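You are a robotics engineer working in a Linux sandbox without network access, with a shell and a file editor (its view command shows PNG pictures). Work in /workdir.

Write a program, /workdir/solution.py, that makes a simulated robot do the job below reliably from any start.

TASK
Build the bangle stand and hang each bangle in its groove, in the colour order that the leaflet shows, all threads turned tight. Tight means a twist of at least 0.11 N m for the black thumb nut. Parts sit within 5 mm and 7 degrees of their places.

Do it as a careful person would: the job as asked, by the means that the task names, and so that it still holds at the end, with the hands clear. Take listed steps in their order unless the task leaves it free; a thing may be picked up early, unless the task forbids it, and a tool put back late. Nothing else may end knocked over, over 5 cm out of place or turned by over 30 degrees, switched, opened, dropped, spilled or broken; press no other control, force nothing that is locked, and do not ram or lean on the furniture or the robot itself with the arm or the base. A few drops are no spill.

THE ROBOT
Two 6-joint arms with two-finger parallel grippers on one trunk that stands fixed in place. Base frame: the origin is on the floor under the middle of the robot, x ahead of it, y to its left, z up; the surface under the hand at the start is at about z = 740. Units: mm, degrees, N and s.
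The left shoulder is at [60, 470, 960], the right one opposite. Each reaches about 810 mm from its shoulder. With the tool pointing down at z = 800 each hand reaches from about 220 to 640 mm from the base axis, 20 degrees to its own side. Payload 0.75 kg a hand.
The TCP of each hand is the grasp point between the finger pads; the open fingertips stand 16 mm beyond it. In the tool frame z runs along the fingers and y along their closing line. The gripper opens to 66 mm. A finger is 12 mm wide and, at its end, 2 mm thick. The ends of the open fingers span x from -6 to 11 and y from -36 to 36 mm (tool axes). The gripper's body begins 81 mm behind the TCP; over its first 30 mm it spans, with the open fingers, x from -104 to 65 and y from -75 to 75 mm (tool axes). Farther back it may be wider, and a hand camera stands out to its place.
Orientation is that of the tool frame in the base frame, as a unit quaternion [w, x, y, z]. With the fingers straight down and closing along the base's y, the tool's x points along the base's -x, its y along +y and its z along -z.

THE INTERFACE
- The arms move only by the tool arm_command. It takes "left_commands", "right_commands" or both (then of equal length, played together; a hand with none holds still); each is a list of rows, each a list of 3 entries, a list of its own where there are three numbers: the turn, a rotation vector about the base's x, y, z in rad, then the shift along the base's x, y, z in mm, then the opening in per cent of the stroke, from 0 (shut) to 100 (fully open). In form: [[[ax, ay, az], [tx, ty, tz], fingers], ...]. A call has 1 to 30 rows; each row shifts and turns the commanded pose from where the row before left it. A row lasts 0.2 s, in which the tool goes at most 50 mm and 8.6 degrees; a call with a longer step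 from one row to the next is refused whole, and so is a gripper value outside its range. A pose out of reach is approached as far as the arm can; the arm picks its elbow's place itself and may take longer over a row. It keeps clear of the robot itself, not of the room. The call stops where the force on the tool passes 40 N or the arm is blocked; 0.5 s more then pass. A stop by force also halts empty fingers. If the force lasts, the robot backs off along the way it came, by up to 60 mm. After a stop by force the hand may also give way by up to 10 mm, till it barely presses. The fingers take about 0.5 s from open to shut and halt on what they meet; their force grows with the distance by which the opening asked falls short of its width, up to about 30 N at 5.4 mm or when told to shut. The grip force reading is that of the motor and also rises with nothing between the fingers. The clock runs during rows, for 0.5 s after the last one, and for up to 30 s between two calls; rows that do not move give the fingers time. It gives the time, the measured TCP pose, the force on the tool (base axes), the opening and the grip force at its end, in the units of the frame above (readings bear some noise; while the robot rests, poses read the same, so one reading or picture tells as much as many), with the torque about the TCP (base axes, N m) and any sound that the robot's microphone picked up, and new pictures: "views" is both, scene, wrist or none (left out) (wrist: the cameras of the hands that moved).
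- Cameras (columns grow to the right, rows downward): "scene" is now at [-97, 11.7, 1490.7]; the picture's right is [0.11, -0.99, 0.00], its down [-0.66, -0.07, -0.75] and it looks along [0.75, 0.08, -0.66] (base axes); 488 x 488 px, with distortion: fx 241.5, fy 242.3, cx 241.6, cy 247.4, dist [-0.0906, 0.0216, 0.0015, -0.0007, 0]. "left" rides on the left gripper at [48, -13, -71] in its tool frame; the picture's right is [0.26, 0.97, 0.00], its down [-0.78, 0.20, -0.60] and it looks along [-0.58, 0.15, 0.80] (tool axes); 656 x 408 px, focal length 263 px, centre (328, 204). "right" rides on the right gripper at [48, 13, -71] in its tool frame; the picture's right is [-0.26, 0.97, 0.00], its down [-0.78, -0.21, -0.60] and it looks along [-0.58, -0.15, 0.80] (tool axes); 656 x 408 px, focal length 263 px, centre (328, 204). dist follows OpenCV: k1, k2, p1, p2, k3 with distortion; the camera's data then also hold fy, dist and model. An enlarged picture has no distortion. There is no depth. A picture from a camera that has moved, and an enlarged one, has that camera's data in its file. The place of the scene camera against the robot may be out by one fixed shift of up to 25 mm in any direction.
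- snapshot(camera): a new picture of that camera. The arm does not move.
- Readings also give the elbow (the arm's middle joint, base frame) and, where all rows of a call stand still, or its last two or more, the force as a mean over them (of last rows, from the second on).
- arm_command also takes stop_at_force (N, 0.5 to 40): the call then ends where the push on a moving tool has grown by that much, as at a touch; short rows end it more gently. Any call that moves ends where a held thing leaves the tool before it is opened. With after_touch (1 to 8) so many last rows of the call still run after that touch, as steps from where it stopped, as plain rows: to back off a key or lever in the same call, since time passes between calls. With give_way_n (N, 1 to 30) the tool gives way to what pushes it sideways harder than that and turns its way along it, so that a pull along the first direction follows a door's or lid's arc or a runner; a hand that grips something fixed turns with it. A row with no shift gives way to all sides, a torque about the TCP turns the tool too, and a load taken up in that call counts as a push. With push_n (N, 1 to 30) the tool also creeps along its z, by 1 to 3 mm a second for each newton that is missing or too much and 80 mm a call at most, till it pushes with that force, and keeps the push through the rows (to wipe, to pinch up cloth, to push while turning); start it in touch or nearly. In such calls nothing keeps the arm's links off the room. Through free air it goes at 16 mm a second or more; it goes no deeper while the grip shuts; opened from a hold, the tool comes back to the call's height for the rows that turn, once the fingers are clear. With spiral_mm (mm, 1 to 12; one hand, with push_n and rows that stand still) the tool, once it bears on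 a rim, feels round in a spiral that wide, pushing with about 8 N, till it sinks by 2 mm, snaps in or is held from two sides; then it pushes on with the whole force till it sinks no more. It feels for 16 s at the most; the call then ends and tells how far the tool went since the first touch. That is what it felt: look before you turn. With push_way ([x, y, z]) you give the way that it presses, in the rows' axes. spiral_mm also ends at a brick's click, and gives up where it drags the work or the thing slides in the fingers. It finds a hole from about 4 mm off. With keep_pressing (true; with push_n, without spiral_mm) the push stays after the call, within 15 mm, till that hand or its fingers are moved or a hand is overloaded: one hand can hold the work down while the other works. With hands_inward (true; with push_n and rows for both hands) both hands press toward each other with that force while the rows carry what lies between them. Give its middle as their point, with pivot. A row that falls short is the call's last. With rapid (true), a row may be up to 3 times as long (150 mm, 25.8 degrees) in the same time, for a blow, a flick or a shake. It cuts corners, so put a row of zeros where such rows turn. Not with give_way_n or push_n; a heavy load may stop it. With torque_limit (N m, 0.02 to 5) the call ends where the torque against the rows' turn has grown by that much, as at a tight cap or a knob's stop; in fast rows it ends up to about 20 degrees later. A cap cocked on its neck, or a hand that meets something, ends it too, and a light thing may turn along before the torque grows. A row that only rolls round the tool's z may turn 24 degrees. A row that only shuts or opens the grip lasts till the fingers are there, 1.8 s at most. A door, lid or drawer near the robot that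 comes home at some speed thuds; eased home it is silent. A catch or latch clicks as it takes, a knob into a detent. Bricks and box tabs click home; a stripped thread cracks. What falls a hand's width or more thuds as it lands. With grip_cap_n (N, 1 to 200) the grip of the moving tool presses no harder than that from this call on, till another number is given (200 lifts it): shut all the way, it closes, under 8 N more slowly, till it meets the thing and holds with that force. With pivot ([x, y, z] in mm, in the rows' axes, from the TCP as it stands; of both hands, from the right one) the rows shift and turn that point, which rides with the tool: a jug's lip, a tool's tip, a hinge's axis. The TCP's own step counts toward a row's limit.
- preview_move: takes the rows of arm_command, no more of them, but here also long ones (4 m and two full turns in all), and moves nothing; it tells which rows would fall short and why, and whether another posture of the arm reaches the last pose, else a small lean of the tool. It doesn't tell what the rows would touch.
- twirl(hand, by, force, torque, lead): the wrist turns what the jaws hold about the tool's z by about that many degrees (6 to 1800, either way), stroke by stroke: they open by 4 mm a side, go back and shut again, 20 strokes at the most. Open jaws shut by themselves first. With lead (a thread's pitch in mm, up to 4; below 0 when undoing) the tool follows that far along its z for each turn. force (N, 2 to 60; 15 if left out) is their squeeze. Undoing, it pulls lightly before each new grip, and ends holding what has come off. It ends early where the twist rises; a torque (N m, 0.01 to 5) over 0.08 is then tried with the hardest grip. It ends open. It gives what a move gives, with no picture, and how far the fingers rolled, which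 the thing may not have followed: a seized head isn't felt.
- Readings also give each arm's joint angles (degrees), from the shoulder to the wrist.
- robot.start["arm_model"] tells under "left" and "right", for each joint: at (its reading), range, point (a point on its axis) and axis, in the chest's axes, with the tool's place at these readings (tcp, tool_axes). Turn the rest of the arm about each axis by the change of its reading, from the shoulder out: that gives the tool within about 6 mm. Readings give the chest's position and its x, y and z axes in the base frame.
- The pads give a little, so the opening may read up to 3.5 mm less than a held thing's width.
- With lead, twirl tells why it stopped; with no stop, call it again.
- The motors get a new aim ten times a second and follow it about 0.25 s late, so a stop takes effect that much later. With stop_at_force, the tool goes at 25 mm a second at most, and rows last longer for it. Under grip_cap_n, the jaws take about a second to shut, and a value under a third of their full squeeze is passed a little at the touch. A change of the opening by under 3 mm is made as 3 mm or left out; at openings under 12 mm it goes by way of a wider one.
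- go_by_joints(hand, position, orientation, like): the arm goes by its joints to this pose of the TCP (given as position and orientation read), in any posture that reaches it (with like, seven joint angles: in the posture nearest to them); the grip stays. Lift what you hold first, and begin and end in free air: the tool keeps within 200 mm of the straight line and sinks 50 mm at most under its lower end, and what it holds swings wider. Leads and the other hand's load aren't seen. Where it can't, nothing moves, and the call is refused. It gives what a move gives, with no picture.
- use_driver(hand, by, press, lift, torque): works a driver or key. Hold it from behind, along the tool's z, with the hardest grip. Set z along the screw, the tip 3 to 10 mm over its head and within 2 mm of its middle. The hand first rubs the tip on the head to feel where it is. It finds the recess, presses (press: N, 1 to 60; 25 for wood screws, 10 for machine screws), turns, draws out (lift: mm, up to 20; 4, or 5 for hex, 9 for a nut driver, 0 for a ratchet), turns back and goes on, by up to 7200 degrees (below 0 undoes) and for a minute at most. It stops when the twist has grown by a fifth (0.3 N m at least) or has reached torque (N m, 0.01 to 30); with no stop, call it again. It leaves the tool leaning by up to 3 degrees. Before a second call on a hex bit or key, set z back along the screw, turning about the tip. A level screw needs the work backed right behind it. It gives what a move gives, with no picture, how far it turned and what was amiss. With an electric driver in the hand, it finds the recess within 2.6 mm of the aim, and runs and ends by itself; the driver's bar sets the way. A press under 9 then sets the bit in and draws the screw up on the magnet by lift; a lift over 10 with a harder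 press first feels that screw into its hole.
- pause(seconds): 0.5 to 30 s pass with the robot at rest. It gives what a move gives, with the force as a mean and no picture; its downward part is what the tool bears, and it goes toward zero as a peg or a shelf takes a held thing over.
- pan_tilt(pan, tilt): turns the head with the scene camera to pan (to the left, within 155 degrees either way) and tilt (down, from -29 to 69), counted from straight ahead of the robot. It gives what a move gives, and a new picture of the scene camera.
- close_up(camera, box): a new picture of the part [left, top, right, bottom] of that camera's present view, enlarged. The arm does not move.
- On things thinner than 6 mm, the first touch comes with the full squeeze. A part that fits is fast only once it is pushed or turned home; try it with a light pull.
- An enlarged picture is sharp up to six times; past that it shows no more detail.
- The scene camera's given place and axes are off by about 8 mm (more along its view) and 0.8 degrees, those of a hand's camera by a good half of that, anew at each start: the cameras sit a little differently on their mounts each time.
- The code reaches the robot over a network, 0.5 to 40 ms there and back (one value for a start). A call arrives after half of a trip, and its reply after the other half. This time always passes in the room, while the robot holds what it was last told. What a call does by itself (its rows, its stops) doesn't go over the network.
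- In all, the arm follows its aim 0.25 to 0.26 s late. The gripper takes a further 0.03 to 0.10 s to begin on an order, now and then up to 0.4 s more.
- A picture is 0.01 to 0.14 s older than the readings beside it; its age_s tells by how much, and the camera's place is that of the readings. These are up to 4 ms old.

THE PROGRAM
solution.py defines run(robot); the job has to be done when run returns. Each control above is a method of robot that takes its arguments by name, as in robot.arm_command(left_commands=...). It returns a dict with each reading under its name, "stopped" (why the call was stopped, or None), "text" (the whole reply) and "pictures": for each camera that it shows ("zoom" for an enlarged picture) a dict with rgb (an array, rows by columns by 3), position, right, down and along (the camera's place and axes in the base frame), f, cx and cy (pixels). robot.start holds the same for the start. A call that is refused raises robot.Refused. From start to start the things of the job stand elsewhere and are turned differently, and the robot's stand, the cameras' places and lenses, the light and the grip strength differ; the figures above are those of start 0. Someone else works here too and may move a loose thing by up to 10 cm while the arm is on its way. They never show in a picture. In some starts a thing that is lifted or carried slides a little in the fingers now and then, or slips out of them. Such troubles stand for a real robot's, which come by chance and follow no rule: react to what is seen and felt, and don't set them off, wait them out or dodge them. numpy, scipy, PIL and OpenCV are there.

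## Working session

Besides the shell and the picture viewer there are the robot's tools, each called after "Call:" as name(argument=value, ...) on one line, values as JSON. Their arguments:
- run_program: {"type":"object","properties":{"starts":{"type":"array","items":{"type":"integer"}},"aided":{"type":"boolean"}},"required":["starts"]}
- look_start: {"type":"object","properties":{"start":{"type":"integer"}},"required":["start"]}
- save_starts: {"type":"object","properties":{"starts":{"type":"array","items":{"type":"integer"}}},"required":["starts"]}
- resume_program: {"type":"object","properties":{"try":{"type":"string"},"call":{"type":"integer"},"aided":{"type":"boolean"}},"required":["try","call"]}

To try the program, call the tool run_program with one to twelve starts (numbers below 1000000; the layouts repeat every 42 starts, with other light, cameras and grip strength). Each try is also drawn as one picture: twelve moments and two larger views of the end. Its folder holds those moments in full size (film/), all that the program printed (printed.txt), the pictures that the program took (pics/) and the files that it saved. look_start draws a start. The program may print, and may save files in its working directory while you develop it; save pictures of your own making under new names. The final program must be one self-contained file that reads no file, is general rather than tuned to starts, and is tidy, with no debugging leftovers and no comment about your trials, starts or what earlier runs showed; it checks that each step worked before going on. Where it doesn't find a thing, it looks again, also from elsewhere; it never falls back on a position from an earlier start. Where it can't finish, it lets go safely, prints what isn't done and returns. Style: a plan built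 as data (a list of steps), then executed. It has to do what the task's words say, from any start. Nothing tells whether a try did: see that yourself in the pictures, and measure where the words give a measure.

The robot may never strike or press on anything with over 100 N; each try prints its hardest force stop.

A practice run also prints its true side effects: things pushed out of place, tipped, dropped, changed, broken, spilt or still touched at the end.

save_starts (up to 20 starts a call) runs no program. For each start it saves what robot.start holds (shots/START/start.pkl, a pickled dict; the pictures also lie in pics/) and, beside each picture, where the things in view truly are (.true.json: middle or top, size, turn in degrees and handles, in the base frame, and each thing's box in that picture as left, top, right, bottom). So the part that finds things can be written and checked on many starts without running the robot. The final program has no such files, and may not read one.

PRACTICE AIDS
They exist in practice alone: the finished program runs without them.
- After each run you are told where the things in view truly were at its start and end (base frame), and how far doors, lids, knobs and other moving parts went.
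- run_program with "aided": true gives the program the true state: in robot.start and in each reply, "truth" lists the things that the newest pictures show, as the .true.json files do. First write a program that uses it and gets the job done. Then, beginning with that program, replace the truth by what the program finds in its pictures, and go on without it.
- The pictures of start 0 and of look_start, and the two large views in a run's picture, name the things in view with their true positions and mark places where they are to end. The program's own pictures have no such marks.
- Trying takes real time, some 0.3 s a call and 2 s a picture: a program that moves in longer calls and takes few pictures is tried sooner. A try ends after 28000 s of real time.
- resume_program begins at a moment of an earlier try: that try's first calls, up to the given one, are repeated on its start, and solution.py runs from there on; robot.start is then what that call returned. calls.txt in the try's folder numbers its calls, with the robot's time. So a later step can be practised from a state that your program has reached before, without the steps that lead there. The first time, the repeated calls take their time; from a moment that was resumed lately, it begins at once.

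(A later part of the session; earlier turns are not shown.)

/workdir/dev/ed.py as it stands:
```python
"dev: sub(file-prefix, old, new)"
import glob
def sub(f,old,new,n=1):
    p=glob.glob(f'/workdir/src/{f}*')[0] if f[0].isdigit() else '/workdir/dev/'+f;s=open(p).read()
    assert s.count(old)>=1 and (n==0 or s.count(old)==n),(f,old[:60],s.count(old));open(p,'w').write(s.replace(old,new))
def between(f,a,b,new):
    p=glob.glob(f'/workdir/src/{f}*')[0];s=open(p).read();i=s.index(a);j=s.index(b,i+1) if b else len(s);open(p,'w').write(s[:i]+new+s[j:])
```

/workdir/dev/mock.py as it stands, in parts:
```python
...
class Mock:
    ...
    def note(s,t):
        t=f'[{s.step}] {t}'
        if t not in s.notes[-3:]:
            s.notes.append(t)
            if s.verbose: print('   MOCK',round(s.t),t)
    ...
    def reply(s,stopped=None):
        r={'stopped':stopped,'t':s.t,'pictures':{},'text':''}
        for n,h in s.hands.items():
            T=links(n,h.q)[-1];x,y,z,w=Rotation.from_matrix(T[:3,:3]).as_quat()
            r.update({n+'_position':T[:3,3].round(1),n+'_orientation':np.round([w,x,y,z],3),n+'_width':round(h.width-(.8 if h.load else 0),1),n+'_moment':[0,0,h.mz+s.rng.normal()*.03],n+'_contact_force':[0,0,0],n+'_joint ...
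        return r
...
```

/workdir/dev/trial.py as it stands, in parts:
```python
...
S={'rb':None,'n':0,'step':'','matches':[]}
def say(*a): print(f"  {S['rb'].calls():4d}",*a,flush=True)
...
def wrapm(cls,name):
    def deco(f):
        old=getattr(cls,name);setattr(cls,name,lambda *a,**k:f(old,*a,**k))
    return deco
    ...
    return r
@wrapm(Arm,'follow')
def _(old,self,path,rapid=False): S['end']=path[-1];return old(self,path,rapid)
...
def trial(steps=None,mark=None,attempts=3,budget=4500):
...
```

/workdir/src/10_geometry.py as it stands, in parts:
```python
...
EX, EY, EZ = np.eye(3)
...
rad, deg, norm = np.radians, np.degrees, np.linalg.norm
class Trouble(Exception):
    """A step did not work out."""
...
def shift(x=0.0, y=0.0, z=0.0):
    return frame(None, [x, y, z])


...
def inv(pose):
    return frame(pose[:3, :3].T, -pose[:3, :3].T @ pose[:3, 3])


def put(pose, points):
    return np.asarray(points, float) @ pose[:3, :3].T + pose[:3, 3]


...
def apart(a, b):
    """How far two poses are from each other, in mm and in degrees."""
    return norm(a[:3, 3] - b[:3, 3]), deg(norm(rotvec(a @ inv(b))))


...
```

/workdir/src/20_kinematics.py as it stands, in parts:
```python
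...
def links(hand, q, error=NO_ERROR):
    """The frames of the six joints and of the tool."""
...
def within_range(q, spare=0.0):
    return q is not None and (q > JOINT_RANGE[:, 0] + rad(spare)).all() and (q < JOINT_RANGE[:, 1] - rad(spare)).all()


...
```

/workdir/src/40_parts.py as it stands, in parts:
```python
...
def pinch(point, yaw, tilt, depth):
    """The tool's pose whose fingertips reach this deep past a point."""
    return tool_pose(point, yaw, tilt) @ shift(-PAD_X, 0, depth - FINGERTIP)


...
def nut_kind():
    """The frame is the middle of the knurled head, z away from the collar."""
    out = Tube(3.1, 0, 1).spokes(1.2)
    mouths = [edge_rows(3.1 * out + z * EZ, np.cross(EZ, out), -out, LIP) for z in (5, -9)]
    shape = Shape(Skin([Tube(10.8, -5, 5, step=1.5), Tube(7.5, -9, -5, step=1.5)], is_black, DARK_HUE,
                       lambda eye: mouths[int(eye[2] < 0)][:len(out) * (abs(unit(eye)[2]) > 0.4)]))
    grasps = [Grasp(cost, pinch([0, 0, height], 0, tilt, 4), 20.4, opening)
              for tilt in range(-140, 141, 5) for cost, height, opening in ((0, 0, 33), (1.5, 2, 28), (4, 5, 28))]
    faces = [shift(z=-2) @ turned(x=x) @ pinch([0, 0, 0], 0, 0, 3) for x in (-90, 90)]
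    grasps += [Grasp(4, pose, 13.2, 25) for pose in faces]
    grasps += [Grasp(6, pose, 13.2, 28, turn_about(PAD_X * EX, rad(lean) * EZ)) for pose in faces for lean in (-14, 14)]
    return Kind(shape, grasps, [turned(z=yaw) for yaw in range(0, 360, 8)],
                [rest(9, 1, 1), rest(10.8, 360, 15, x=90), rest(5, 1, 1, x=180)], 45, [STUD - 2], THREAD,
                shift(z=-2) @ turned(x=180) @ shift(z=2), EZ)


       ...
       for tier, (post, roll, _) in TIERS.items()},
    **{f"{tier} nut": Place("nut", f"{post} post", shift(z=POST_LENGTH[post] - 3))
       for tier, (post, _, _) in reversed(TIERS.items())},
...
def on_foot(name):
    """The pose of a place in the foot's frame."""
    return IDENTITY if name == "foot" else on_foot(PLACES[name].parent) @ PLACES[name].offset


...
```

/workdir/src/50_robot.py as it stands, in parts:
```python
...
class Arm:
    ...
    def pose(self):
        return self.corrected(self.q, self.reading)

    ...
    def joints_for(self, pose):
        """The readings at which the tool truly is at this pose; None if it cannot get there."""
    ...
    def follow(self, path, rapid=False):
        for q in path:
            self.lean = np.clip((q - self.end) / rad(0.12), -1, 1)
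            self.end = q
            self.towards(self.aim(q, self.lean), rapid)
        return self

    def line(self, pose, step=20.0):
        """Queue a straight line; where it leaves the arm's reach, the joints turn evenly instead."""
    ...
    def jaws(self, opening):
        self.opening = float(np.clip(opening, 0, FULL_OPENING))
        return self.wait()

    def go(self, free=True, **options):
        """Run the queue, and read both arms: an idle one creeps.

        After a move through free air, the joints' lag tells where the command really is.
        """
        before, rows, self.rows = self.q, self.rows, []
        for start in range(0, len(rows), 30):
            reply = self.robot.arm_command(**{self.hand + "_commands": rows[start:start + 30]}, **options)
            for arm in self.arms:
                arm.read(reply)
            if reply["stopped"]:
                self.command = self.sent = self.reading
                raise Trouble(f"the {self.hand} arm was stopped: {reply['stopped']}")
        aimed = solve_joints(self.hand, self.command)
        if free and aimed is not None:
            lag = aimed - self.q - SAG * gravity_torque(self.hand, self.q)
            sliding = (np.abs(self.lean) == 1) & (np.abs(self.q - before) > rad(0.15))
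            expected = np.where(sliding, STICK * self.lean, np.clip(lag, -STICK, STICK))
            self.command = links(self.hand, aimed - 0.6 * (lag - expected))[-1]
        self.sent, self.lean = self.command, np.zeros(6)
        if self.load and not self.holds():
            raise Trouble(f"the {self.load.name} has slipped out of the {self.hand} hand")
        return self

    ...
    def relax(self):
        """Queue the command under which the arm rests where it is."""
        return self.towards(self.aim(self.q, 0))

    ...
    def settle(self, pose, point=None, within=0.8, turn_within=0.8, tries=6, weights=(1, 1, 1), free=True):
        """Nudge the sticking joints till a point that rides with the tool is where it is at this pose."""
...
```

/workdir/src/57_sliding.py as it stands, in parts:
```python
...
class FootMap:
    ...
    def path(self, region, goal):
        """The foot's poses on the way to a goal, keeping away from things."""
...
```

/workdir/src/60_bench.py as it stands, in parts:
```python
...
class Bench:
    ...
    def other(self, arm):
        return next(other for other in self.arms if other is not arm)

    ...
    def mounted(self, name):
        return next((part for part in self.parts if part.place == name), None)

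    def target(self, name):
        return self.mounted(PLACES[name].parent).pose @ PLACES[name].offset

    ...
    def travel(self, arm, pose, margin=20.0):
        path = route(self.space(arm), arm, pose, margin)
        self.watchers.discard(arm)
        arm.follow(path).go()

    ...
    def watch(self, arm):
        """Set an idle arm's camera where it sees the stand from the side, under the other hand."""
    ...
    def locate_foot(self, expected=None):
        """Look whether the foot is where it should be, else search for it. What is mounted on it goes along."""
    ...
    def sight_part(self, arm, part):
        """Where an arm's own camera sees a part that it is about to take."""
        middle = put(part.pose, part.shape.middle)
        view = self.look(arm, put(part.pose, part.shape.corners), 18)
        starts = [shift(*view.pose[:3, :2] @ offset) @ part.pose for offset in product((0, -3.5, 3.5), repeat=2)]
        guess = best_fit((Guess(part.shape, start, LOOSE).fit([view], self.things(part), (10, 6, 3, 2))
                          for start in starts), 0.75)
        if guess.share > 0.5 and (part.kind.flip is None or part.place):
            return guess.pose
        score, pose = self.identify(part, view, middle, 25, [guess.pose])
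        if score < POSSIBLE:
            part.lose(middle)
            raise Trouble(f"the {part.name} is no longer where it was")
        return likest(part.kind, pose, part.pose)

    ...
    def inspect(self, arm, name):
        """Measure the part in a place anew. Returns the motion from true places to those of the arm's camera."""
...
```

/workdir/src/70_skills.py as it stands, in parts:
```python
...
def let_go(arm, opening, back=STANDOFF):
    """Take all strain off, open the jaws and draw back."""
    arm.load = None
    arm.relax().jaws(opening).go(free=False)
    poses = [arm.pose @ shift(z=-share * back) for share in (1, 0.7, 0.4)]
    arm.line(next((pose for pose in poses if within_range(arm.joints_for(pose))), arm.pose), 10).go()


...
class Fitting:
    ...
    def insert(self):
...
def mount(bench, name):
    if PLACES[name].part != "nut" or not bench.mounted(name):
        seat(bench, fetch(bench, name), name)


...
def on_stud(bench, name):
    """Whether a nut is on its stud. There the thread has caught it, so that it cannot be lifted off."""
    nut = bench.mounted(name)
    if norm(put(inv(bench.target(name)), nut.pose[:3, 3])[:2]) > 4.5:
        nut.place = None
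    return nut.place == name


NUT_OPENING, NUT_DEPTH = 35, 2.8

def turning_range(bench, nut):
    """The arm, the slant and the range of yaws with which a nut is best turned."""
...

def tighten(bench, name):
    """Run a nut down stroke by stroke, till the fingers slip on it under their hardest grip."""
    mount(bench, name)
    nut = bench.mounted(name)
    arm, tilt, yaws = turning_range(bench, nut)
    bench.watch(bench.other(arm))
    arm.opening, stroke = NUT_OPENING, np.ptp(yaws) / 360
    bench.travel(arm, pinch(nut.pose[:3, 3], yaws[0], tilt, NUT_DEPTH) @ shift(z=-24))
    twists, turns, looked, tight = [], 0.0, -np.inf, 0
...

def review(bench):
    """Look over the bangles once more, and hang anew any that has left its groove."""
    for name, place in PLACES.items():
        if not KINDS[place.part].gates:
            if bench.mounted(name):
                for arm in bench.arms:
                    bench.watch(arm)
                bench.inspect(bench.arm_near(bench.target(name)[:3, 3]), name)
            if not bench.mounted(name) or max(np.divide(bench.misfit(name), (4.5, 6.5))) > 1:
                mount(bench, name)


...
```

```bash
cd /workdir; cat src/30_vision.py
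```

```text
# ------------------------------------------------------------------ vision

EXACT = spread(1e-3, 1e-2)
WOOD_HUE, DARK_HUE = np.array([1.0, 0.0, -1.0]), np.full(3, -0.5)


def camera_pose(picture):
    u, _, vt = np.linalg.svd(np.array([picture["right"], picture["down"], picture["along"]]).T)
    return frame(u @ vt, picture["position"])


def white_point(rgb):
    pixels = rgb[::4, ::4].reshape(-1, 3).astype(float)
    light = pixels.mean(1)
    plain = (light > 90) & (pixels.max(1) < 250) & (np.ptp(pixels, axis=1) < 0.25 * light)
    return np.median(pixels[plain] / light[plain, None], axis=0) if plain.sum() > 100 else np.ones(3)


def sample(image, pixels):
    grid = pixels.reshape(pixels.shape[0], -1, 2).astype(np.float32)
    out = cv2.remap(image, grid[..., 0], grid[..., 1], cv2.INTER_LINEAR, borderMode=cv2.BORDER_REPLICATE)
    return out.reshape(pixels.shape[:-1] + image.shape[2:])


def plane_points(pose, half, step):
    """A grid on the x-y plane of a frame, with its rows along y."""
    x, y = np.meshgrid(*(np.arange(-int(h / step), int(h / step) + 1) * step for h in np.broadcast_to(half, 2)))
    return put(pose, np.stack([x, y, 0 * x], -1))


class View:
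    """A picture without distortion, white balanced. slack is the covariance of its camera's pose."""

    def __init__(self, picture, pose, white):
        self.pose, self.f, self.slack = pose, picture["f"], EXACT
        self.centre = np.array([picture["cx"], picture["cy"]]) - 0.5
        self.image = cv2.GaussianBlur((picture["rgb"] / white).astype(np.float32), (0, 0), 0.7)
        self.size = np.array(self.image.shape[1::-1])
        self.blind, self.cleaned = np.zeros(self.image.shape[:2], np.uint8), {0: self.image}

    @property
    def eye(self):
        return self.pose[:3, 3]

    def without_print(self, radius):
        """The picture with thin dark strokes wiped out."""
        if radius not in self.cleaned:
            self.cleaned[radius] = cv2.morphologyEx(self.image, cv2.MORPH_CLOSE, np.ones((2 * radius + 1,) * 2))
        return self.cleaned[radius]

    def depth(self, points):
        return (np.asarray(points) - self.eye) @ self.pose[:3, 2]

    def project(self, points):
        local = put(inv(self.pose), points)
        return self.centre + self.f * local[..., :2] / np.maximum(local[..., 2:], 1e-3)

    def rays(self, pixels):
        flat = (np.asarray(pixels, float) - self.centre) / self.f
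        return np.concatenate([flat, np.ones(flat.shape[:-1] + (1,))], -1) @ self.pose[:3, :3].T

    def onto(self, points, height):
        """Where the lines of sight through these points cross a level plane."""
        rays = points - self.eye
        return self.eye + rays * (height - self.eye[2]) / np.minimum(rays[..., 2:], -1)

    def shows(self, pixels, margin=3):
        inside = ((pixels >= margin) & (pixels <= self.size - 1 - margin)).all(-1)
        index = np.clip(np.round(pixels), 0, self.size - 1).astype(int)
        return inside & (self.blind[index[..., 1], index[..., 0]] == 0)

    def cover(self, shape, pose, grow):
        """Mark as blind what a shape hides."""
        ray = put(pose, shape.middle) - self.eye
        span = np.arcsin(min(1.0, shape.radius / norm(ray))) + np.arctan(norm(self.size) / 2 / self.f)
        if angle_between(ray, self.rays(self.size / 2)) > deg(span) + 5:
            return
        columns, rows = np.meshgrid(np.arange(1.5, self.size[0], 4), np.arange(1.5, self.size[1], 4))
        ends = put(inv(pose), self.eye + 3000 * self.rays(np.stack([columns, rows], -1)))
        hidden = shape.hides(ends, put(inv(pose), self.eye), grow).astype(np.uint8)
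        self.blind |= cv2.resize(hidden, tuple(self.size), interpolation=cv2.INTER_NEAREST)

    def plan(self, pose, half, step):
        """The picture as it falls on the x-y plane of a frame, and where it is valid."""
        pixels = self.project(plane_points(pose, half, step))
        return sample(self.image, pixels), self.shows(pixels)

    def overlaps(self, shape, pose, other, place):
        """Whether two shapes may overlap in this view."""
        rays = [put(pose, shape.middle) - self.eye, put(place, other.middle) - self.eye]
        spans = [np.arcsin(min(1.0, body.radius / norm(ray))) for body, ray in zip((shape, other), rays)]
        return angle_between(*rays) < deg(sum(spans))


def edge_peaks(view, skin, points, along, outward, kind, reach):
    """For each model edge point, the picture edge found along its normal within reach pixels."""
    pixel = view.project(points)
    tangent = unit(view.project(points + 0.1 * along) - pixel)
    normal = tangent[:, ::-1] * [-1, 1]
    normal *= np.where(((view.project(points + 0.1 * outward) - pixel) * normal).sum(1) < 0, -1, 1)[:, None]
    step = 0.5 if reach <= 6 else 1.0
    offsets = np.arange(-reach - 4, reach + 4.01, step)
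    grid = (pixel[:, None, None] + offsets[None, :, None, None] * normal[:, None, None]
            + np.array([-1.5, 0, 1.5])[None, None, :, None] * tangent[:, None, None])
    colour = sample(view.without_print(round(skin.stroke * view.f / view.depth(points[0]) / 2)), grid).mean(2)

    def beside(values, pixels):
        return np.roll(values, -int(pixels / step), axis=1)

    drop = beside(colour, -1) - beside(colour, 1)
    inner, outer, matter = beside(colour, -3), beside(colour, 3), (skin.rim or skin.material)(colour)
    own, other = beside(matter, -3), beside(matter, 3)
    if skin.hue is None:
        outline, differs = 0.5 * norm(drop, axis=-1), ~other | (norm(outer - inner, axis=-1) > 30)
    else:
        outline, differs = drop @ skin.hue, outer @ skin.hue < inner @ skin.hue - 0.4 * np.abs(inner @ skin.hue)
    kind = kind[:, None]
    strength = np.choose(kind, [outline, 0.5 * np.abs(drop.mean(-1)), 0.5 * drop.mean(-1)])
    creased = (own | other) & (np.abs(offsets) < 3) if skin.hue is None else own & other
    fits = np.choose(kind, [own & differs, creased, own & (outer.mean(-1) < 0.75 * inner.mean(-1))])
    peak = (strength >= beside(strength, step)) & (strength > beside(strength, -step)) & (strength > 3)
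    score = np.where(peak & fits & (np.abs(offsets) <= reach),
                     np.minimum(strength, 25) * np.exp(-0.5 * (offsets / reach) ** 2), 0)
    row, best = np.arange(len(points)), score.argmax(1)
    before, here, after = (strength[row, best + i] for i in (-1, 0, 1))
    fine = np.clip(0.5 * (before - after) / np.minimum(before - 2 * here + after, -1e-6), -1, 1)
    found = pixel + (offsets[best] + step * fine)[:, None] * normal
    return found, normal, (score[row, best] > 0) & view.shows(found)


def visible_edges(shape, skin, pose, view, others, margin):
    rows = shape.edges(skin, put(inv(pose), view.eye))
    points = put(pose, rows[:, :3])
    end_on = np.abs((unit(points - view.eye) @ pose[:3, :3] * rows[:, 3:6]).sum(1)) > 0.97
    keep = (view.depth(points) > 20) & view.shows(view.project(points), -margin) & ~end_on
    rows, points = rows[keep], points[keep]
    keep, sight = np.ones(len(rows), bool), unit(points - view.eye)
    for other, place in others:
        if view.overlaps(shape, pose, other, place):
            back = inv(place)
            keep &= ~other.hides(put(back, points - 2 * sight), put(back, view.eye), 0.7)
            if other.skins and other.skins[0].material is skin.material:
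                for solid in other.skins[0].solids:
                    before = solid.hides(put(back, points), put(back, points + 600 * sight))
                    rows[before & (rows[:, 9] == OUTLINE), 9] = CREASE
    return rows[keep]


class Guess:
    """A shape at a supposed pose. doubt is the covariance of its twist about a point.

    After a match, share tells how much of its visible outline was found, and count at how many edge points.
    """

    def __init__(self, shape, pose, doubt, about=None):
        self.shape, self.start, self.doubt, self.motion = shape, pose, doubt, IDENTITY
        self.about = pose[:3, 3] if about is None else about
        self.share, self.count, self.info = 0.0, 0, None

    @property
    def pose(self):
        return self.motion @ self.start

    def fit(self, views, others=(), reaches=(12, 6, 3, 2)):
        match([self], views, others, reaches)
        return self


def best_fit(guesses, enough):
    """The first guess that has this share of its outline, else the one with most edge points."""
    tried = []
    for guess in guesses:
        if guess.share >= enough:
            return guess
        tried.append(guess)
    return max(tried, key=lambda guess: guess.count)


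def traces(guesses, view, drift, others, reach):
    """The picture edges near those of the guessed shapes; reach is in units of at least a pixel and half a mm."""
    for number, guess in enumerate(guesses):
        pose = drift @ guess.pose
        grain = np.clip(view.f / max(view.depth(put(pose, guess.shape.middle)), 50) / 2, 1, 3)
        pixels = max(3, round(reach * grain))
        around = [(shape, drift @ place)
                  for shape, place in list(others) + [(g.shape, g.pose) for g in guesses if g is not guess]]
        for skin in guess.shape.skins:
            rows = visible_edges(guess.shape, skin, pose, view, around, pixels - 6)
            if len(rows):
                turn, kind = pose[:3, :3].T, rows[:, 9].astype(int)
                found, normal, good = edge_peaks(view, skin, put(pose, rows[:, :3]), rows[:, 3:6] @ turn,
                                                 rows[:, 6:9] @ turn, kind, pixels)
                yield number, rows[good, :3], kind[good], found[good], normal[good] / grain, ((kind == OUTLINE).sum(), len(kind))


def match(guesses, views, others=(), reaches=(12, 6, 3, 2)):
    """Move the guesses, and the views within their slack, till the shapes' edges lie on those in the pictures.

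    others are (shape, pose) pairs that may be in the way. Returns, for each view, the motion that takes true
    places to where that view shows them.
    """
    drifts = [Guess(None, IDENTITY, view.slack, guesses[0].about) for view in views]
    unknowns = guesses + drifts
    prior = block_diag(*[np.linalg.inv(unknown.doubt) for unknown in unknowns])
    for reach in reaches:
        seen = [(index, view, trace) for index, (view, drift) in enumerate(zip(views, drifts), len(guesses))
                for trace in traces(guesses, view, drift.motion, others, reach)]
        for step in range(5):
            scale, tally = max(0.5, 0.5 * reach * 0.6 ** step), np.zeros((len(guesses), 4), int)
            centres = [put(unknown.motion, unknown.about) for unknown in unknowns]
            info = np.zeros_like(prior)
            push = -prior @ np.concatenate([twist(unknown.motion, unknown.about) for unknown in unknowns])
            for index, view, (number, points, kind, found, normal, totals) in seen:
                points = put(unknowns[index].motion @ guesses[number].pose, points)
                local = put(inv(view.pose), points)
                miss = ((found - view.project(points)) * normal).sum(1)
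                slope = np.c_[normal, -(normal * local[:, :2]).sum(1) / local[:, 2]] * view.f / local[:, 2:]
                slope = slope @ view.pose[:3, :3].T
                slope = np.hstack([np.c_[np.cross(points - centres[i], slope), slope] for i in (number, index)])
                weight = np.where(kind == LIP, 0.3, 1) / (1 + (miss / scale) ** 2) ** 2 / max(1, scale) ** 2
                used = np.r_[6 * number:6 * number + 6, 6 * index:6 * index + 6]
                info[np.ix_(used, used)] += slope.T @ (slope * weight[:, None])
                push[used] += slope.T @ (weight * miss)
                close = np.abs(miss) < 1.5
                tally[number] += close.sum(), (close & (kind == OUTLINE)).sum(), *totals
            changes = np.linalg.solve(info + prior, push).reshape(-1, 6)
            for unknown, centre, change in zip(unknowns, centres, changes):
                unknown.motion = frame(None, change[3:]) @ turn_about(centre, change[:3]) @ unknown.motion
    for number, (guess, (count, hits, outlines, edges)) in enumerate(zip(guesses, tally)):
        guess.count, guess.share = count, max(hits / max(outlines, 12), count / max(edges, 12))
        guess.info = info[6 * number:6 * number + 6, 6 * number:6 * number + 6]
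    return [drift.motion for drift in drifts]


def slide_onto(shape, pose, view, reach):
    """The pose swung about the camera so that the shape covers most of its material, within reach pixels."""
    shrink, skin = max(1.0, reach / 20), shape.skins[0]
    size = (view.size / shrink).astype(int)
    mask = mask_of(skin.solids, pose, lambda points: view.project(points) / shrink, size)
    template = 2.0 * mask - cv2.dilate(mask, np.ones((11, 11), np.uint8))
    score = np.where(skin.material(view.image), 1.0, np.where(view.image.mean(-1) > 60, -1.0, 0)) * (view.blind == 0)
    pad = int(reach / shrink)
    score = np.pad(cv2.resize(score, tuple(size), interpolation=cv2.INTER_AREA), pad)
    fits = cv2.matchTemplate(score.astype(np.float32), template.astype(np.float32), cv2.TM_CCORR)
    fits *= 1 - 0.03 * (np.mgrid[-1:1:fits.shape[0] * 1j, -1:1:fits.shape[1] * 1j] ** 2).sum(0)
    moved = (np.array(cv2.minMaxLoc(fits)[3]) - pad) * shrink
    middle = np.argwhere(mask).mean(0)[::-1] * shrink if mask.any() else view.centre
    return turn_about(view.eye, np.cross(unit(view.rays(middle)), unit(view.rays(middle + moved)))) @ pose


def evidence(view, skin, others, distance):
    """A map of a skin's material: 1 where it shows, 0 where it does not, between where known things may hide it."""
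    shown, hidden = skin.material(view.image) & (view.blind == 0), view.blind > 0
    if skin.hue is DARK_HUE:
        grey, size = view.image.mean(-1), int(min(36 * view.f / distance, 250))
        shown &= grey < 0.48 * cv2.blur(cv2.morphologyEx(grey, cv2.MORPH_CLOSE, np.ones((size, size))), (size, size))
    for shape, pose in others:
        if shape.skins and view.depth(put(pose, shape.corners)).min() > 20:
            hidden |= mask_of(shape.solids, pose, view.project, view.size) > 0
            for theirs in shape.skins:
                if theirs.material is skin.material:
                    shown &= cv2.dilate(mask_of(theirs.solids, pose, view.project, view.size), np.ones((5, 5))) == 0
    return np.where(shown, 1.0, 0.4 * hidden).astype(np.float32)


def templates(shape, pose, view, centre, step):
    """For each skin, its picture on the level plane through centre, less a band around the whole shape."""
    half = int(np.abs(view.onto(put(pose, shape.corners), centre[2]) - centre).max().clip(0, 300) / step) + 7
    masks = [mask_of(skin.solids, pose, lambda points: (view.onto(points, centre[2]) - centre)[:, :2] / step + half,
                     [2 * half + 1] * 2) for skin in shape.skins]
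    whole = np.bitwise_or.reduce(masks)
    band = cv2.dilate(whole, cv2.getStructuringElement(cv2.MORPH_ELLIPSE, (9, 9))) - whole
    insides = [mask * (np.sum(masks, axis=0) == 1) for mask in masks]
    areas = np.array([max(inside.sum(), 1) for inside in insides], float)
    return [(np.sqrt(area) / np.sqrt(areas).sum() * (inside / area - band / max(band.sum(), 1))).astype(np.float32)
            for inside, area in zip(insides, areas)]


def likeness(view, shape, poses, others=()):
    """For each pose, how much more of the shape's materials shows inside its outline than around it."""
    maps, scores = [evidence(view, skin, others, view.depth(poses[0][:3, 3])) for skin in shape.skins], []
    for pose in poses:
        centre = put(pose, shape.middle)
        patterns = templates(shape, pose, view, centre, 1.0)
        pixels = view.project(plane_points(level(centre), len(patterns[0]) // 2, 1.0))
        scores.append(sum((sample(image, pixels) * pattern).sum() for image, pattern in zip(maps, patterns)))
    return np.array(scores)


def hollowness(view, shape, pose):
    """Above zero if the picture is dark where the shape has a hole, and below if it is not."""
    marks = shape.skins[0].marks
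    lips = marks(put(inv(pose), view.eye))[:, :3] if marks else []
    if not len(lips):
        return 0.0
    middle = lips.mean(0)
    inside, around = (np.median(sample(view.image, view.project(put(pose, middle + size * (lips - middle)))))
                      for size in (0.5, 2.0))
    return 0.75 - min(inside / max(around, 1), 1)


def search(view, shape, rests, centre, reach, others=(), count=3):
    """Where a shape may lie on the level through centre and within reach of it: (likeness, pose), best first.

    A rest is a way to lie, as a pose over the support and the turns about the vertical that are worth trying.
    """
    maps = [evidence(view, skin, others, norm(centre - view.eye)) for skin in shape.skins]
    step, peaks = float(np.clip(shape.radius / 20, 1, 2.5)), []
    for rest, yaws in rests:
        middle = put(rest, shape.middle)
        tiles = int(reach * np.ptp(put(rest, shape.corners)[:, 2]) / (9 * norm(centre - view.eye))) + 1
        half = reach / tiles
        border = int(1.5 * shape.radius / step) + 8
        for x, y in product(np.linspace(half - reach, reach - half, tiles), repeat=2):
            spot = centre + [x, y, middle[2]]
            points = plane_points(level(spot), half + border * step, step)
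            pixels, inner = view.project(points), np.s_[border:-border, border:-border]
            plans = [np.where(view.shows(pixels, 0), sample(image, pixels), np.float32(0.4)) for image in maps]
            if max(plan.max() for plan in plans) < 0.9:
                continue
            poses = [level(spot, yaw) @ shift(*-middle) @ rest for yaw in yaws]
            scores = np.array([sum(cv2.filter2D(plan, -1, pattern)[inner] for plan, pattern
                                   in zip(plans, templates(shape, pose, view, spot, step))) for pose in poses])
            best = scores.max(0)
            for row, column in np.argwhere((best > 0.2) & (best == cv2.dilate(best, np.ones((15, 15))))):
                pose = shift(*points[inner][row, column] - spot) @ poses[scores[:, row, column].argmax()]
                peaks.append((float(best[row, column]), pose))
    return sorted(peaks, key=first, reverse=True)[:count]


def find_rectangle(view, material, half, inner, outer, around, reach, step, yaws):
    """How well and where a level rectangle fits near a pose; its material reaches inner mm in from its sides."""
    size = int((norm(half) + outer) / step) + 1
    points = plane_points(around, np.add(reach, size * step), step)
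    pixels, best = view.project(points), (-np.inf, None)
    shown = (material(sample(view.image, pixels)) & view.shows(pixels)).astype(np.float32)
    for yaw in yaws:
        beyond = (np.abs(plane_points(turned(z=-yaw), size * step + 0.1, step)[..., :2]) - half).max(-1)
        inside = (beyond < 0) & (beyond >= -inner)
        band = (beyond < outer) & (beyond >= -inner - outer) & ~inside
        template = (inside / inside.sum() - band / band.sum()).astype(np.float32)
        _, score, _, (column, row) = cv2.minMaxLoc(cv2.matchTemplate(shown, template, cv2.TM_CCORR))
        best = max(best, (score, level(points[row + size, column + size], yaw_of(around[:3, 0]) + yaw)), key=first)
    return best


def find_line(view, around, half, yaws, response):
    """The frame, turned about a pose, along whose y axis a response of the picture is strongest, and that strength."""
    best = (-np.inf, None)
    for yaw in yaws:
        pose = around @ turned(z=yaw)
        colour, valid = view.plan(pose, half, 2.0)
        strength = np.median(response(colour.mean(-1)) * valid, axis=0)[5:-5]
        best = max(best, (strength.max(), pose @ shift(x=2.0 * strength.argmax() + 10 - half[0])), key=first)
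    return best
```

```bash
cd /workdir/dev; grep -n "class Trouble" -A3 ../src/*.py; cat > /tmp/e1.py <<'EOF'
from ed import *
sub('40','shift(z=POST_LENGTH[post] - 3))','shift(z=POST_LENGTH[post] - 1))')
sub('40','45, [STUD - 2], THREAD,','45, [STUD - 3], THREAD,')
sub('50','''raise Trouble(f"the {self.hand} arm was stopped: {reply['stopped']}")''','''raise Stopped(f"the {self.hand} arm was stopped: {reply['stopped']}")''')
sub('50','''                self.command = self.sent = self.reading
''','''                self.command = self.sent = self.reading
''')
sub('60','''        if score < POSSIBLE:
''','''        if pose is None or score < POSSIBLE and guess.share < 0.5:
''')
between('70','def tighten(','def review(','''def stroke(arm, tools, **options):
    """Turn a nut through tool poses, and come back with open jaws.

    Returns the share of the way that was made, and the twist at its end; that is None if the nut was missed.
    """
    if apart(arm.pose, tools[0])[0] > 8:
        arm.line(tools[0], 6).go()
    arm.settle(tools[0], within=1.5, turn_within=2.0, tries=3)
    joints = [arm.joints_for(tool) for tool in tools]
    if not all(within_range(q) for q in joints):
        raise Trouble("the nut is out of reach")
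    try:
        arm.jaws(0).follow(joints[1:], rapid=True).go(free=False, rapid=True, **options)
        torque = arm.moment[2] if arm.width > 15 else None
    except Stopped:
        torque = np.inf
    made = norm(joints - arm.q, axis=1).argmin()
    arm.relax().jaws(NUT_OPENING).follow(joints[:max(made, 1)][::-1], rapid=True).go(rapid=True)
    return made / (len(joints) - 1), torque


def tighten(bench, name):
    """Run a nut down in long strokes till it resists; then try it in a short one, till the fingers slip on it."""
    mount(bench, name)
    nut = bench.mounted(name)
    arm, tilt, yaws = turning_range(bench, nut)
    bench.watch(bench.other(arm))
    arm.opening = NUT_OPENING
    bench.travel(arm, pinch(nut.pose[:3, 3], yaws[0], tilt, NUT_DEPTH) @ shift(z=-24))
    turns, looked, resists, tight = 0.0, -np.inf, False, 0
    for _ in range(int(THREAD * 360 / np.ptp(yaws)) + 10):
        if turns - looked > 2:
            bench.locate_foot()
            drift, looked = bench.inspect(arm, name), turns
            left = put(inv(bench.target(name)), nut.pose[:3, 3])[2]
            if tight and left < 2.2:
                return let_go(arm, NUT_OPENING, 30)
            if tight > 1 or not on_stud(bench, name):
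                break
            # The post wobbles in its hole, so the hand aims at the middle of that play.
            seat = put(drift, np.r_[put(bench.foot.pose, on_foot(name)[:3, 3])[:2], bench.target(name)[2, 3]])
        way = yaws[:3] if resists else yaws
        heights = np.clip(left - (turns - looked) - (way[0] - way) / 360, 0, STUD)
        tools = [pinch(seat + height * EZ, yaw, tilt, NUT_DEPTH) for height, yaw in zip(heights, way)]
        share, torque = stroke(arm, tools, **{} if resists else {"torque_limit": TIGHT})
        turns += share * np.ptp(way) / 360
        slipped = resists and torque is not None and TIGHT + IDLE_TORQUE < torque < np.inf
        resists, tight = torque is not None and torque > TIGHT + IDLE_TORQUE, tight + slipped
        if slipped or torque is None:
            looked = -np.inf
    let_go(arm, NUT_OPENING, 30)
    raise Trouble(f"the {name} does not run down")


''')
sub('70','NUT_OPENING, NUT_DEPTH = 35, 2.8','''NUT_OPENING, NUT_DEPTH = 35, 3.5
TIGHT, IDLE_TORQUE = 0.11, 0.07     # N m: what a nut needs, and the most that the wrist reads of its own friction''')
EOF
python /tmp/e1.py 2>&1 || PYTHONPATH=. python /tmp/e1.py; sed -n 1,30p ../src/10_geometry.py; grep -n "rapid\|moment\|nut" mock.py | head -30
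```

```text
../src/10_geometry.py:22:class Trouble(Exception):
../src/10_geometry.py-23-    """A step did not work out."""
../src/10_geometry.py-24-
../src/10_geometry.py-25-
Traceback (most recent call last):
  File "/tmp/e1.py", line 1, in <module>
    from ed import *
ModuleNotFoundError: No module named 'ed'
"""Builds the bangle stand and hangs the bangles, by sight, with two soft arms."""

from collections import namedtuple
from contextlib import suppress
from functools import cached_property, lru_cache
from itertools import combinations, islice, product, takewhile

import cv2
import numpy as np
from scipy import ndimage
from scipy.linalg import block_diag
from scipy.optimize import linear_sum_assignment
from scipy.spatial.transform import Rotation

# ---------------------------------------------------------------- geometry

EX, EY, EZ = np.eye(3)
IDENTITY = np.eye(4)
rad, deg, norm = np.radians, np.degrees, np.linalg.norm


class Trouble(Exception):
    """A step did not work out."""


def rot(vector):
    return Rotation.from_rotvec(vector).as_matrix()


def rotvec(matrix):
60:        for i in range(3): b=Body('nut',None);s.drop(b,R[:3,3],175,[0]*2+[1]);s.bodies.append(b)
128:            r.update({n+'_position':T[:3,3].round(1),n+'_orientation':np.round([w,x,y,z],3),n+'_width':round(h.width-(.8 if h.load else 0),1),n+'_moment':[0,0,h.mz+s.rng.normal()*.03],n+'_contact_force':[0,0,0],n+'_joint angles':np.insert(deg(h.q).round(1),2,0)})
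145:        if b.name=='nut' and b.on and h.turning:
177:        _,b,h.width,off=best;h.load=b;h.turning=b.name=='nut' and bool(b.on) and h.rapid;s.cache=None
184:            if b.name!='nut' and np.abs(h.rel[1,k])>.85:
194:                if b.name=='nut' and P[2,2]<0: s.note('nut upside down')
204:    def arm_command(s,left_commands=None,right_commands=None,rapid=False,grip_cap_n=None):
206:        n,rows=('left',left_commands) if left_commands else ('right',right_commands);h=s.hands[n];h.rapid=rapid;json.dumps(rows)
207:        k=3 if rapid else 1
224:                    if l[2]>3 or l[2]<-8 or norm(l[:2])>7: s.note('nut grip off %s'%l.round())
231:                c=[b for b in s.bodies if b.name.split()[-1] in('roll','nut') and not b.on and 110<norm(b.pose[:3,3]-h.tool()[:3,3])<170]
259:            if not b or not par or b.name!=pl.part or apart(likest(b.kind,b.pose,par.pose@pl.offset),par.pose@pl.offset)[0]>4 or (b.name=='nut' and b.turns<6.2): bad.append(n)
```

```bash
cd /workdir/dev; sed -n 140,150p mock.py; sed -n 200,240p mock.py; PYTHONPATH=. python - <<'EOF'
from ed import *
sub('10','''    """A step did not work out."""
''','''    """A step did not work out."""


class Stopped(Trouble):
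    """The robot has ended a move early."""
''')
EOF
cat ../solution.py
```

```text
            G=level(P[:3,3]*[1,1,0]+[0,0,FOOT_TOP],yaw_of(P[:3,0]));dist,ang=apart(b.pose,G);k=np.hypot(dist/13,ang/5.5)
            if k>1: b.pose=blend(b.pose,G,1-1/k);s.cache=None
            g=Space(s.fix+[(o.shape,o.pose) for o in s.bodies if o is not b and not o.on]).gap(FOOT,shift(z=2)@b.pose)
            if g<-1: s.note('foot rubs %d'%g)
            h.q=h.ik(b.pose@inv(h.rel));return
        if b.name=='nut' and b.on and h.turning:
            return
        for n,S in s.sockets(b):
            tip=b.shape.corners[:,2].min();l=put(inv(S),P[:3,3]);lt=put(inv(S),P[:3,3]+tip*np.sign(P[2,2])*P[:3,2]);lat=norm(lt[:2])
            if lat>14 or l[2]>b.kind.gates[0]+1: continue
            floor=b.kind.stop
                    b.pose=r.pose@shift(0,l[1],-12.5)@turned(z=s.rng.normal());b.on=b.name;return
        low=put(P,b.shape.corners)[:,2].min()-s.ground(P[:3,3])
        if low>6: s.note(f'{b.name} dropped');s.drop(b,P[:3,3],40,[1])
        else: b.pose=shift(z=-low)@P;s.note(f'{b.name} put down')
    def arm_command(s,left_commands=None,right_commands=None,rapid=False,grip_cap_n=None):
        t0=time.process_time();s.calls+=1;stopped=None
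        n,rows=('left',left_commands) if left_commands else ('right',right_commands);h=s.hands[n];h.rapid=rapid;json.dumps(rows)
        k=3 if rapid else 1
        if not 1<=len(rows)<=30 or any(norm(r[1])>50*k or deg(norm(r[0]))>8.6*k or not 0<=r[2]<=100 for r in rows): raise Refused('bad rows')
        for r in rows:
            s.t+=.2;before=h.tool();h.cmd=frame(rot(r[0])@h.cmd[:3,:3],h.cmd[:3,3]+r[1]);q=solve_joints(n,h.cmd)
            if q is None: s.note('command out of reach');q=h.q
            else:
                if np.abs(q-h.q).max()>rad(50): s.note('joint jump %s'%deg(q-h.q).round())
                if not within_range(q,-2): s.note('joint limit %s'%deg(q).round())
                lag=q-SAG*gravity_torque(n,h.q)-h.q;st=h.stick*s.rng.uniform(.9,1.1,6);h.q=h.q+np.where(np.abs(lag)>st,lag-np.sign(lag)*st,0)
            h.mz=.04*np.sign(-r[0][2]) if abs(r[0][2])>.05 else h.mz
            if h.load:
                s.constrain(h);b=h.load
                if h.turning:
                    T=h.tool();y=yaw_of(T[:3,1]);dy=wrap(h.yaw-y)/360;h.yaw=y;new=min(6.2,b.turns+dy)
                    if new==6.2 and dy>0: h.mz=.24
                    b.pose=shift(z=-(new-b.turns)*6/6.2)@b.pose;b.turns=new
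                    l=put(inv(b.pose)@T,[PAD_X,0,16])
                    if l[2]>3 or l[2]<-8 or norm(l[:2])>7: s.note('nut grip off %s'%l.round())
                elif b is not s.foot and norm(r[1])>20 and not h.inside:
                    u=s.rng.random()
                    if u<s.trouble*.03: h.rel=turn_about(np.array([0,0,10.]),rad(s.rng.normal()*5)*EY)@shift(s.rng.normal(),0,abs(s.rng.normal()))@h.rel;s.note(b.name+' slid')
                    elif u<s.trouble*.036 and b.name!='sign':
                        s.note(b.name+' slipped');s.drop(b,b.pose[:3,3],40,[1]);h.load=None;h.width=0.;h.cmd=links(n,h.q)[-1];stopped='the held thing left the tool';break
            elif norm(r[1])>30 and s.rng.random()<s.trouble*.05 and not s.moved:
                c=[b for b in s.bodies if b.name.split()[-1] in('roll','nut') and not b.on and 110<norm(b.pose[:3,3]-h.tool()[:3,3])<170]
                if c and 'put' in s.step: s.note(c[0].name+' moved');s.drop(c[0],c[0].pose[:3,3],70,[0]);s.moved=True
            want=r[2]*.66
            if want>h.width+.5:
                if h.load: s.release(h)
                h.width=want
            elif want<h.width and not h.load:
                if want==0: s.close(h);s.t+=.4
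                else: h.width=want
            s.check(h)
import sys; sys.path.insert(0,'/workdir/dev')
from trial import trial
run=trial(budget=2000,mark=['030_start135/mark_12.pkl','030_start130/mark_12.pkl','030_start134/mark_12.pkl'])
```

```bash
cd /workdir/dev; PYTHONPATH=. python - <<'EOF'
from ed import *
sub('mock.py','rapid=False,grip_cap_n=None):','rapid=False,grip_cap_n=None,torque_limit=None):')
sub('mock.py',"""s.note('nut grip off %s'%l.round())
""","""s.note('nut grip off %s'%l.round())
                    if torque_limit and h.mz>.2: h.cmd=links(n,h.q)[-1];stopped='torque';break
""")
sub('trial.py',"""@wrapm(Arm,'follow')""","""@wrapm(lib,'stroke')
def _(old,arm,tools,**o):
    c=len(S['rb'].log);r=old(arm,tools,**o);say('stroke',len(tools),r,[x[2].get('stopped') for x in S['rb'].log[c:] if x[2].get('stopped')]);return r
@wrapm(Arm,'follow')""")
EOF
cat rec.py; cat > ../solution.py <<'EOF'
import sys; sys.path.insert(0,'/workdir/dev')
from trial import trial
run=trial(budget=3000,mark=['030_start135/mark_12.pkl','030_start130/mark_12.pkl','030_start134/mark_12.pkl'])
EOF
timeout 400 python t_mock.py 0 2>&1 | tail -8
```

```text
import pickle,numpy as np,io
def statics():
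    import lib
    out={}
    def walk(n,o,d):
        if type(o).__name__ in('Shape','Kind'):
            out[n]=o
            if type(o).__name__=='Kind': walk(n+'.shape',o.shape,d)
        elif isinstance(o,dict) and d<2:
            for k,v in o.items(): walk(f'{n}[{k}]',v,d+1)
    for n,o in vars(lib).items():
        if n.isupper(): walk(n,o,0)
    return out
class Rec:
    "logs every call"
    def __init__(s,robot):
        s._r=robot;s.log=[('start',{},s._strip(robot.start))];s.start=robot.start;s.Refused=robot.Refused;s.base=0
    def _strip(s,r):
        o={k:v for k,v in r.items() if k!='pictures'}
        o['pictures']={c:{k:v for k,v in p.items() if k!='rgb'} for c,p in r.get('pictures',{}).items()}
        return o
    def __getattr__(s,n):
        f=getattr(s._r,n)
        def g(**k):
            r=f(**k);s.log.append((n,k,s._strip(r)));return r
        return g
    def save(s): pickle.dump(s.log,open('log.pkl','wb'))
    def calls(s): return s.base+len(s.log)-1
    def mark(s,name,obj):
        names={id(o):n for n,o in statics().items()}
        class P(pickle.Pickler):
            def persistent_id(_,o): return 'robot' if o is s else names.get(id(o))
        P(open(f'mark_{name}.pkl','wb')).dump((s.calls(),obj))
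    def load(s,path):
        class U(pickle.Unpickler):
            def persistent_load(_,i): return s if i=='robot' else statics()[i]
        s.base,obj=U(open('/workdir/runs/'+path,'rb')).load();return obj
Trying to put the middle nut in its place: the nut lies otherwise than it seemed
0 OK foot [346.  40.] 70 edge 230 t 767 cpu 64 calls 844 pics 443
     [turn the middle nut tight] nut off centre by 4
```

Call:
resume_program(try="030_start134", call=454, aided=true)

```text
start 134: the program ran to its end; ended at 1066 s after 588 calls; force stops 0; side effects: none; picture: runs/035_start134/film.png
truly, at the start (base frame, mm): bangle stand foot middle [472.0, 61.0, 752.0], turned -85.0 degrees; price sign middle [563.0, -262.0, 772.0], turned -88.0 degrees; short post middle [545.0, 298.0, 801.0], turned -93.0 degrees; long velvet roll middle [339.0, 473.0, 764.0], turned -100.0 degrees; red bangle middle [469.0, -204.0, 777.0], turned -88.0 degrees; orange bangle middle [374.0, -123.0, 777.0], turned -88.0 degrees; yellow bangle middle [380.0, -291.0, 777.0], turned -88.0 degrees; green bangle middle [471.0, -246.0, 777.0], turned -88.0 degrees; middling post middle [552.0, 434.0, 826.0], turned -93.0 degrees; long velvet roll middle [373.0, 255.0, 761.0], turned -179.0 degrees; teal bangle middle [377.0, -207.0, 777.0], turned -88.0 degrees; blue bangle middle [466.0, -120.0, 777.0], turned -88.0 degrees; purple bangle middle [472.0, -288.0, 777.0], turned -88.0 degrees; pink bangle middle [375.0, -165.0, 777.0], turned -88.0 degrees; tall post middle [549.0, 366.0, 851.0], turned -93.0 degrees; short velvet roll middle [485.0, 423.0, 764.0], turned -110.0 degrees
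truly, at the end (base frame, mm): bangle stand foot middle [341.0, 61.0, 752.0], turned -18.0 degrees; price sign middle [310.0, -40.0, 777.0], turned -18.0 degrees; short post middle [322.0, -2.0, 797.0], turned 72.0 degrees; long velvet roll middle [321.0, -2.0, 820.0], turned 163.0 degrees; red bangle middle [244.0, 23.0, 807.0], turned -18.0 degrees; orange bangle middle [280.0, 11.0, 807.0], turned -18.0 degrees; yellow bangle middle [363.0, -14.0, 807.0], turned -19.0 degrees; green bangle middle [398.0, -26.0, 807.0], turned -18.0 degrees; middling post middle [346.0, 75.0, 822.0], turned -108.0 degrees; long velvet roll middle [346.0, 75.0, 870.0], turned -19.0 degrees; teal bangle middle [270.0, 100.0, 857.0], turned -17.0 degrees; blue bangle middle [307.0, 88.0, 857.0], turned -18.0 degrees; purple bangle middle [387.0, 61.0, 857.0], turned -20.0 degrees; pink bangle middle [421.0, 49.0, 857.0], turned -19.0 degrees; tall post middle [370.0, 151.0, 847.0], turned -108.0 degrees; short velvet roll middle [370.0, 151.0, 920.0], turned 162.0 degrees
992 measure [(0.66, 147), (0.87, 173)] chg [0.9, 2.3] at [0.4, -44.9, 14.3] [2.3, -0.0, -0.7] drift [0.6, 0.4, 0.7] par [1.0, 0.5]
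   997 measure [(0.62, 88), (0.91, 209)] chg [0.4, 0.8] at [0.4, -0.3, 13.3] [-1.0, -0.0, -0.4] drift [0.7, 0.3, 0.4] par [0.3, 0.1]
   999 settle [0.4, 0.3, 2.3] -> [0.3, 0.5, 1.0] 1.1 n 2 
  1002 settle [0.3, 0.5, 6.5] -> [-0.3, -0.7, -0.3] 1.3 n 3 
  1007 measure [(0.75, 169), (0.92, 232)] chg [2.0, 0.4] at [0.6, 1.3, -1.2] [-0.1, 0.0, -0.1] drift [1.0, 0.5, 0.3] par [0.4, 0.4]
== 29 check the stand (call 1007, sim 1050, real 1156, cpu 43)
  1008 travel right [422.7, -166.0, 1036.3] tilt 44 q [20, 15, 86, 42, 81, -95] off [-2.5, -1.8, -1.4]
  1010 sight right True 0.91 82 chg [0.1, 0.0] res [[0.9, 0.5], [0.5, 0.3], [13.3, 2.0], [1.6, 0.4], [6.0, 1.3], [0.4, 0.1], [2.5, 0.4], [0.7, 0.1], [0.5, 0.1], [0.9, 0.0], [0.4, 0.1], [0.2, 0.1], [0.1, 0.1], [0.3, 0.0]]
  1013 measure [(0.55, 143), (0.83, 320)] chg [0.8, 1.7] at [-0.3, -0.1, -0.4] [-1.9, 0.0, -0.9] drift [0.8, 0.3, 0.9] par [0.3, 0.2]
  1016 measure [(0.58, 132), (0.78, 311)] chg [0.4, 0.6] at [0.0, -0.2, -1.6] [-0.1, 0.0, -0.8] drift [1.2, 0.4, 0.9] par [0.4, 0.1]
  1019 measure [(0.56, 208), (0.89, 351)] chg [1.1, 0.4] at [-0.4, -1.3, -0.6] [-0.0, -0.0, -0.4] drift [0.9, 0.2, 1.0] par [0.6, 0.3]
  1022 measure [(0.59, 144), (0.92, 365)] chg [1.5, 0.3] at [0.4, 0.2, -1.7] [0.5, 0.0, -0.1] drift [0.9, 0.4, 1.1] par [0.5, 0.2]
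  1025 measure [(0.39, 154), (0.89, 436)] chg [0.6, 1.0] at [-0.1, 0.8, 0.3] [-0.4, 0.0, -0.4] drift [1.3, 0.2, 0.8] par [1.0, 0.4]
  1028 measure [(0.49, 159), (0.89, 449)] chg [1.2, 1.2] at [0.1, 2.1, -1.5] [0.3, -0.0, 0.2] drift [1.3, 0.4, 1.0] par [0.3, 0.3]
  1031 measure [(0.54, 166), (0.86, 280)] chg [1.5, 1.1] at [-1.2, -0.0, -0.8] [-1.2, 0.0, -1.3] drift [0.8, 0.4, 1.1] par [0.6, 0.2]
  1034 measure [(0.67, 133), (0.74, 230)] chg [1.0, 0.1] at [0.2, 0.2, -2.0] [0.3, 0.0, -0.7] drift [1.8, 0.5, 0.7] par [0.6, 0.1]
  1037 measure [(0.57, 207), (0.88, 328)] chg [0.7, 1.2] at [-1.2, -0.8, -1.0] [-1.3, 0.0, 0.1] drift [0.9, 0.4, 1.3] par [0.5, 0.2]
  1040 measure [(0.67, 170), (0.91, 282)] chg [1.7, 0.7] at [0.6, 1.4, -1.8] [0.7, 0.0, 0.1] drift [1.0, 0.5, 1.7] par [0.7, 0.2]
== 30 take the hands away (call 1040, sim 1053, real 1188, cpu 48)
  1041 travel left [290.0, 440.0, 1060.0] tilt 0 q [14, -18, 110, -2, 92, 8] off [-2.4, 0.4, -4.1]
  1042 travel right [290.0, -430.0, 1060.0] tilt 0 q [6, -23, 113, -2, 92, 4] off [0.9, 0.3, 0.1]
real 1196
```

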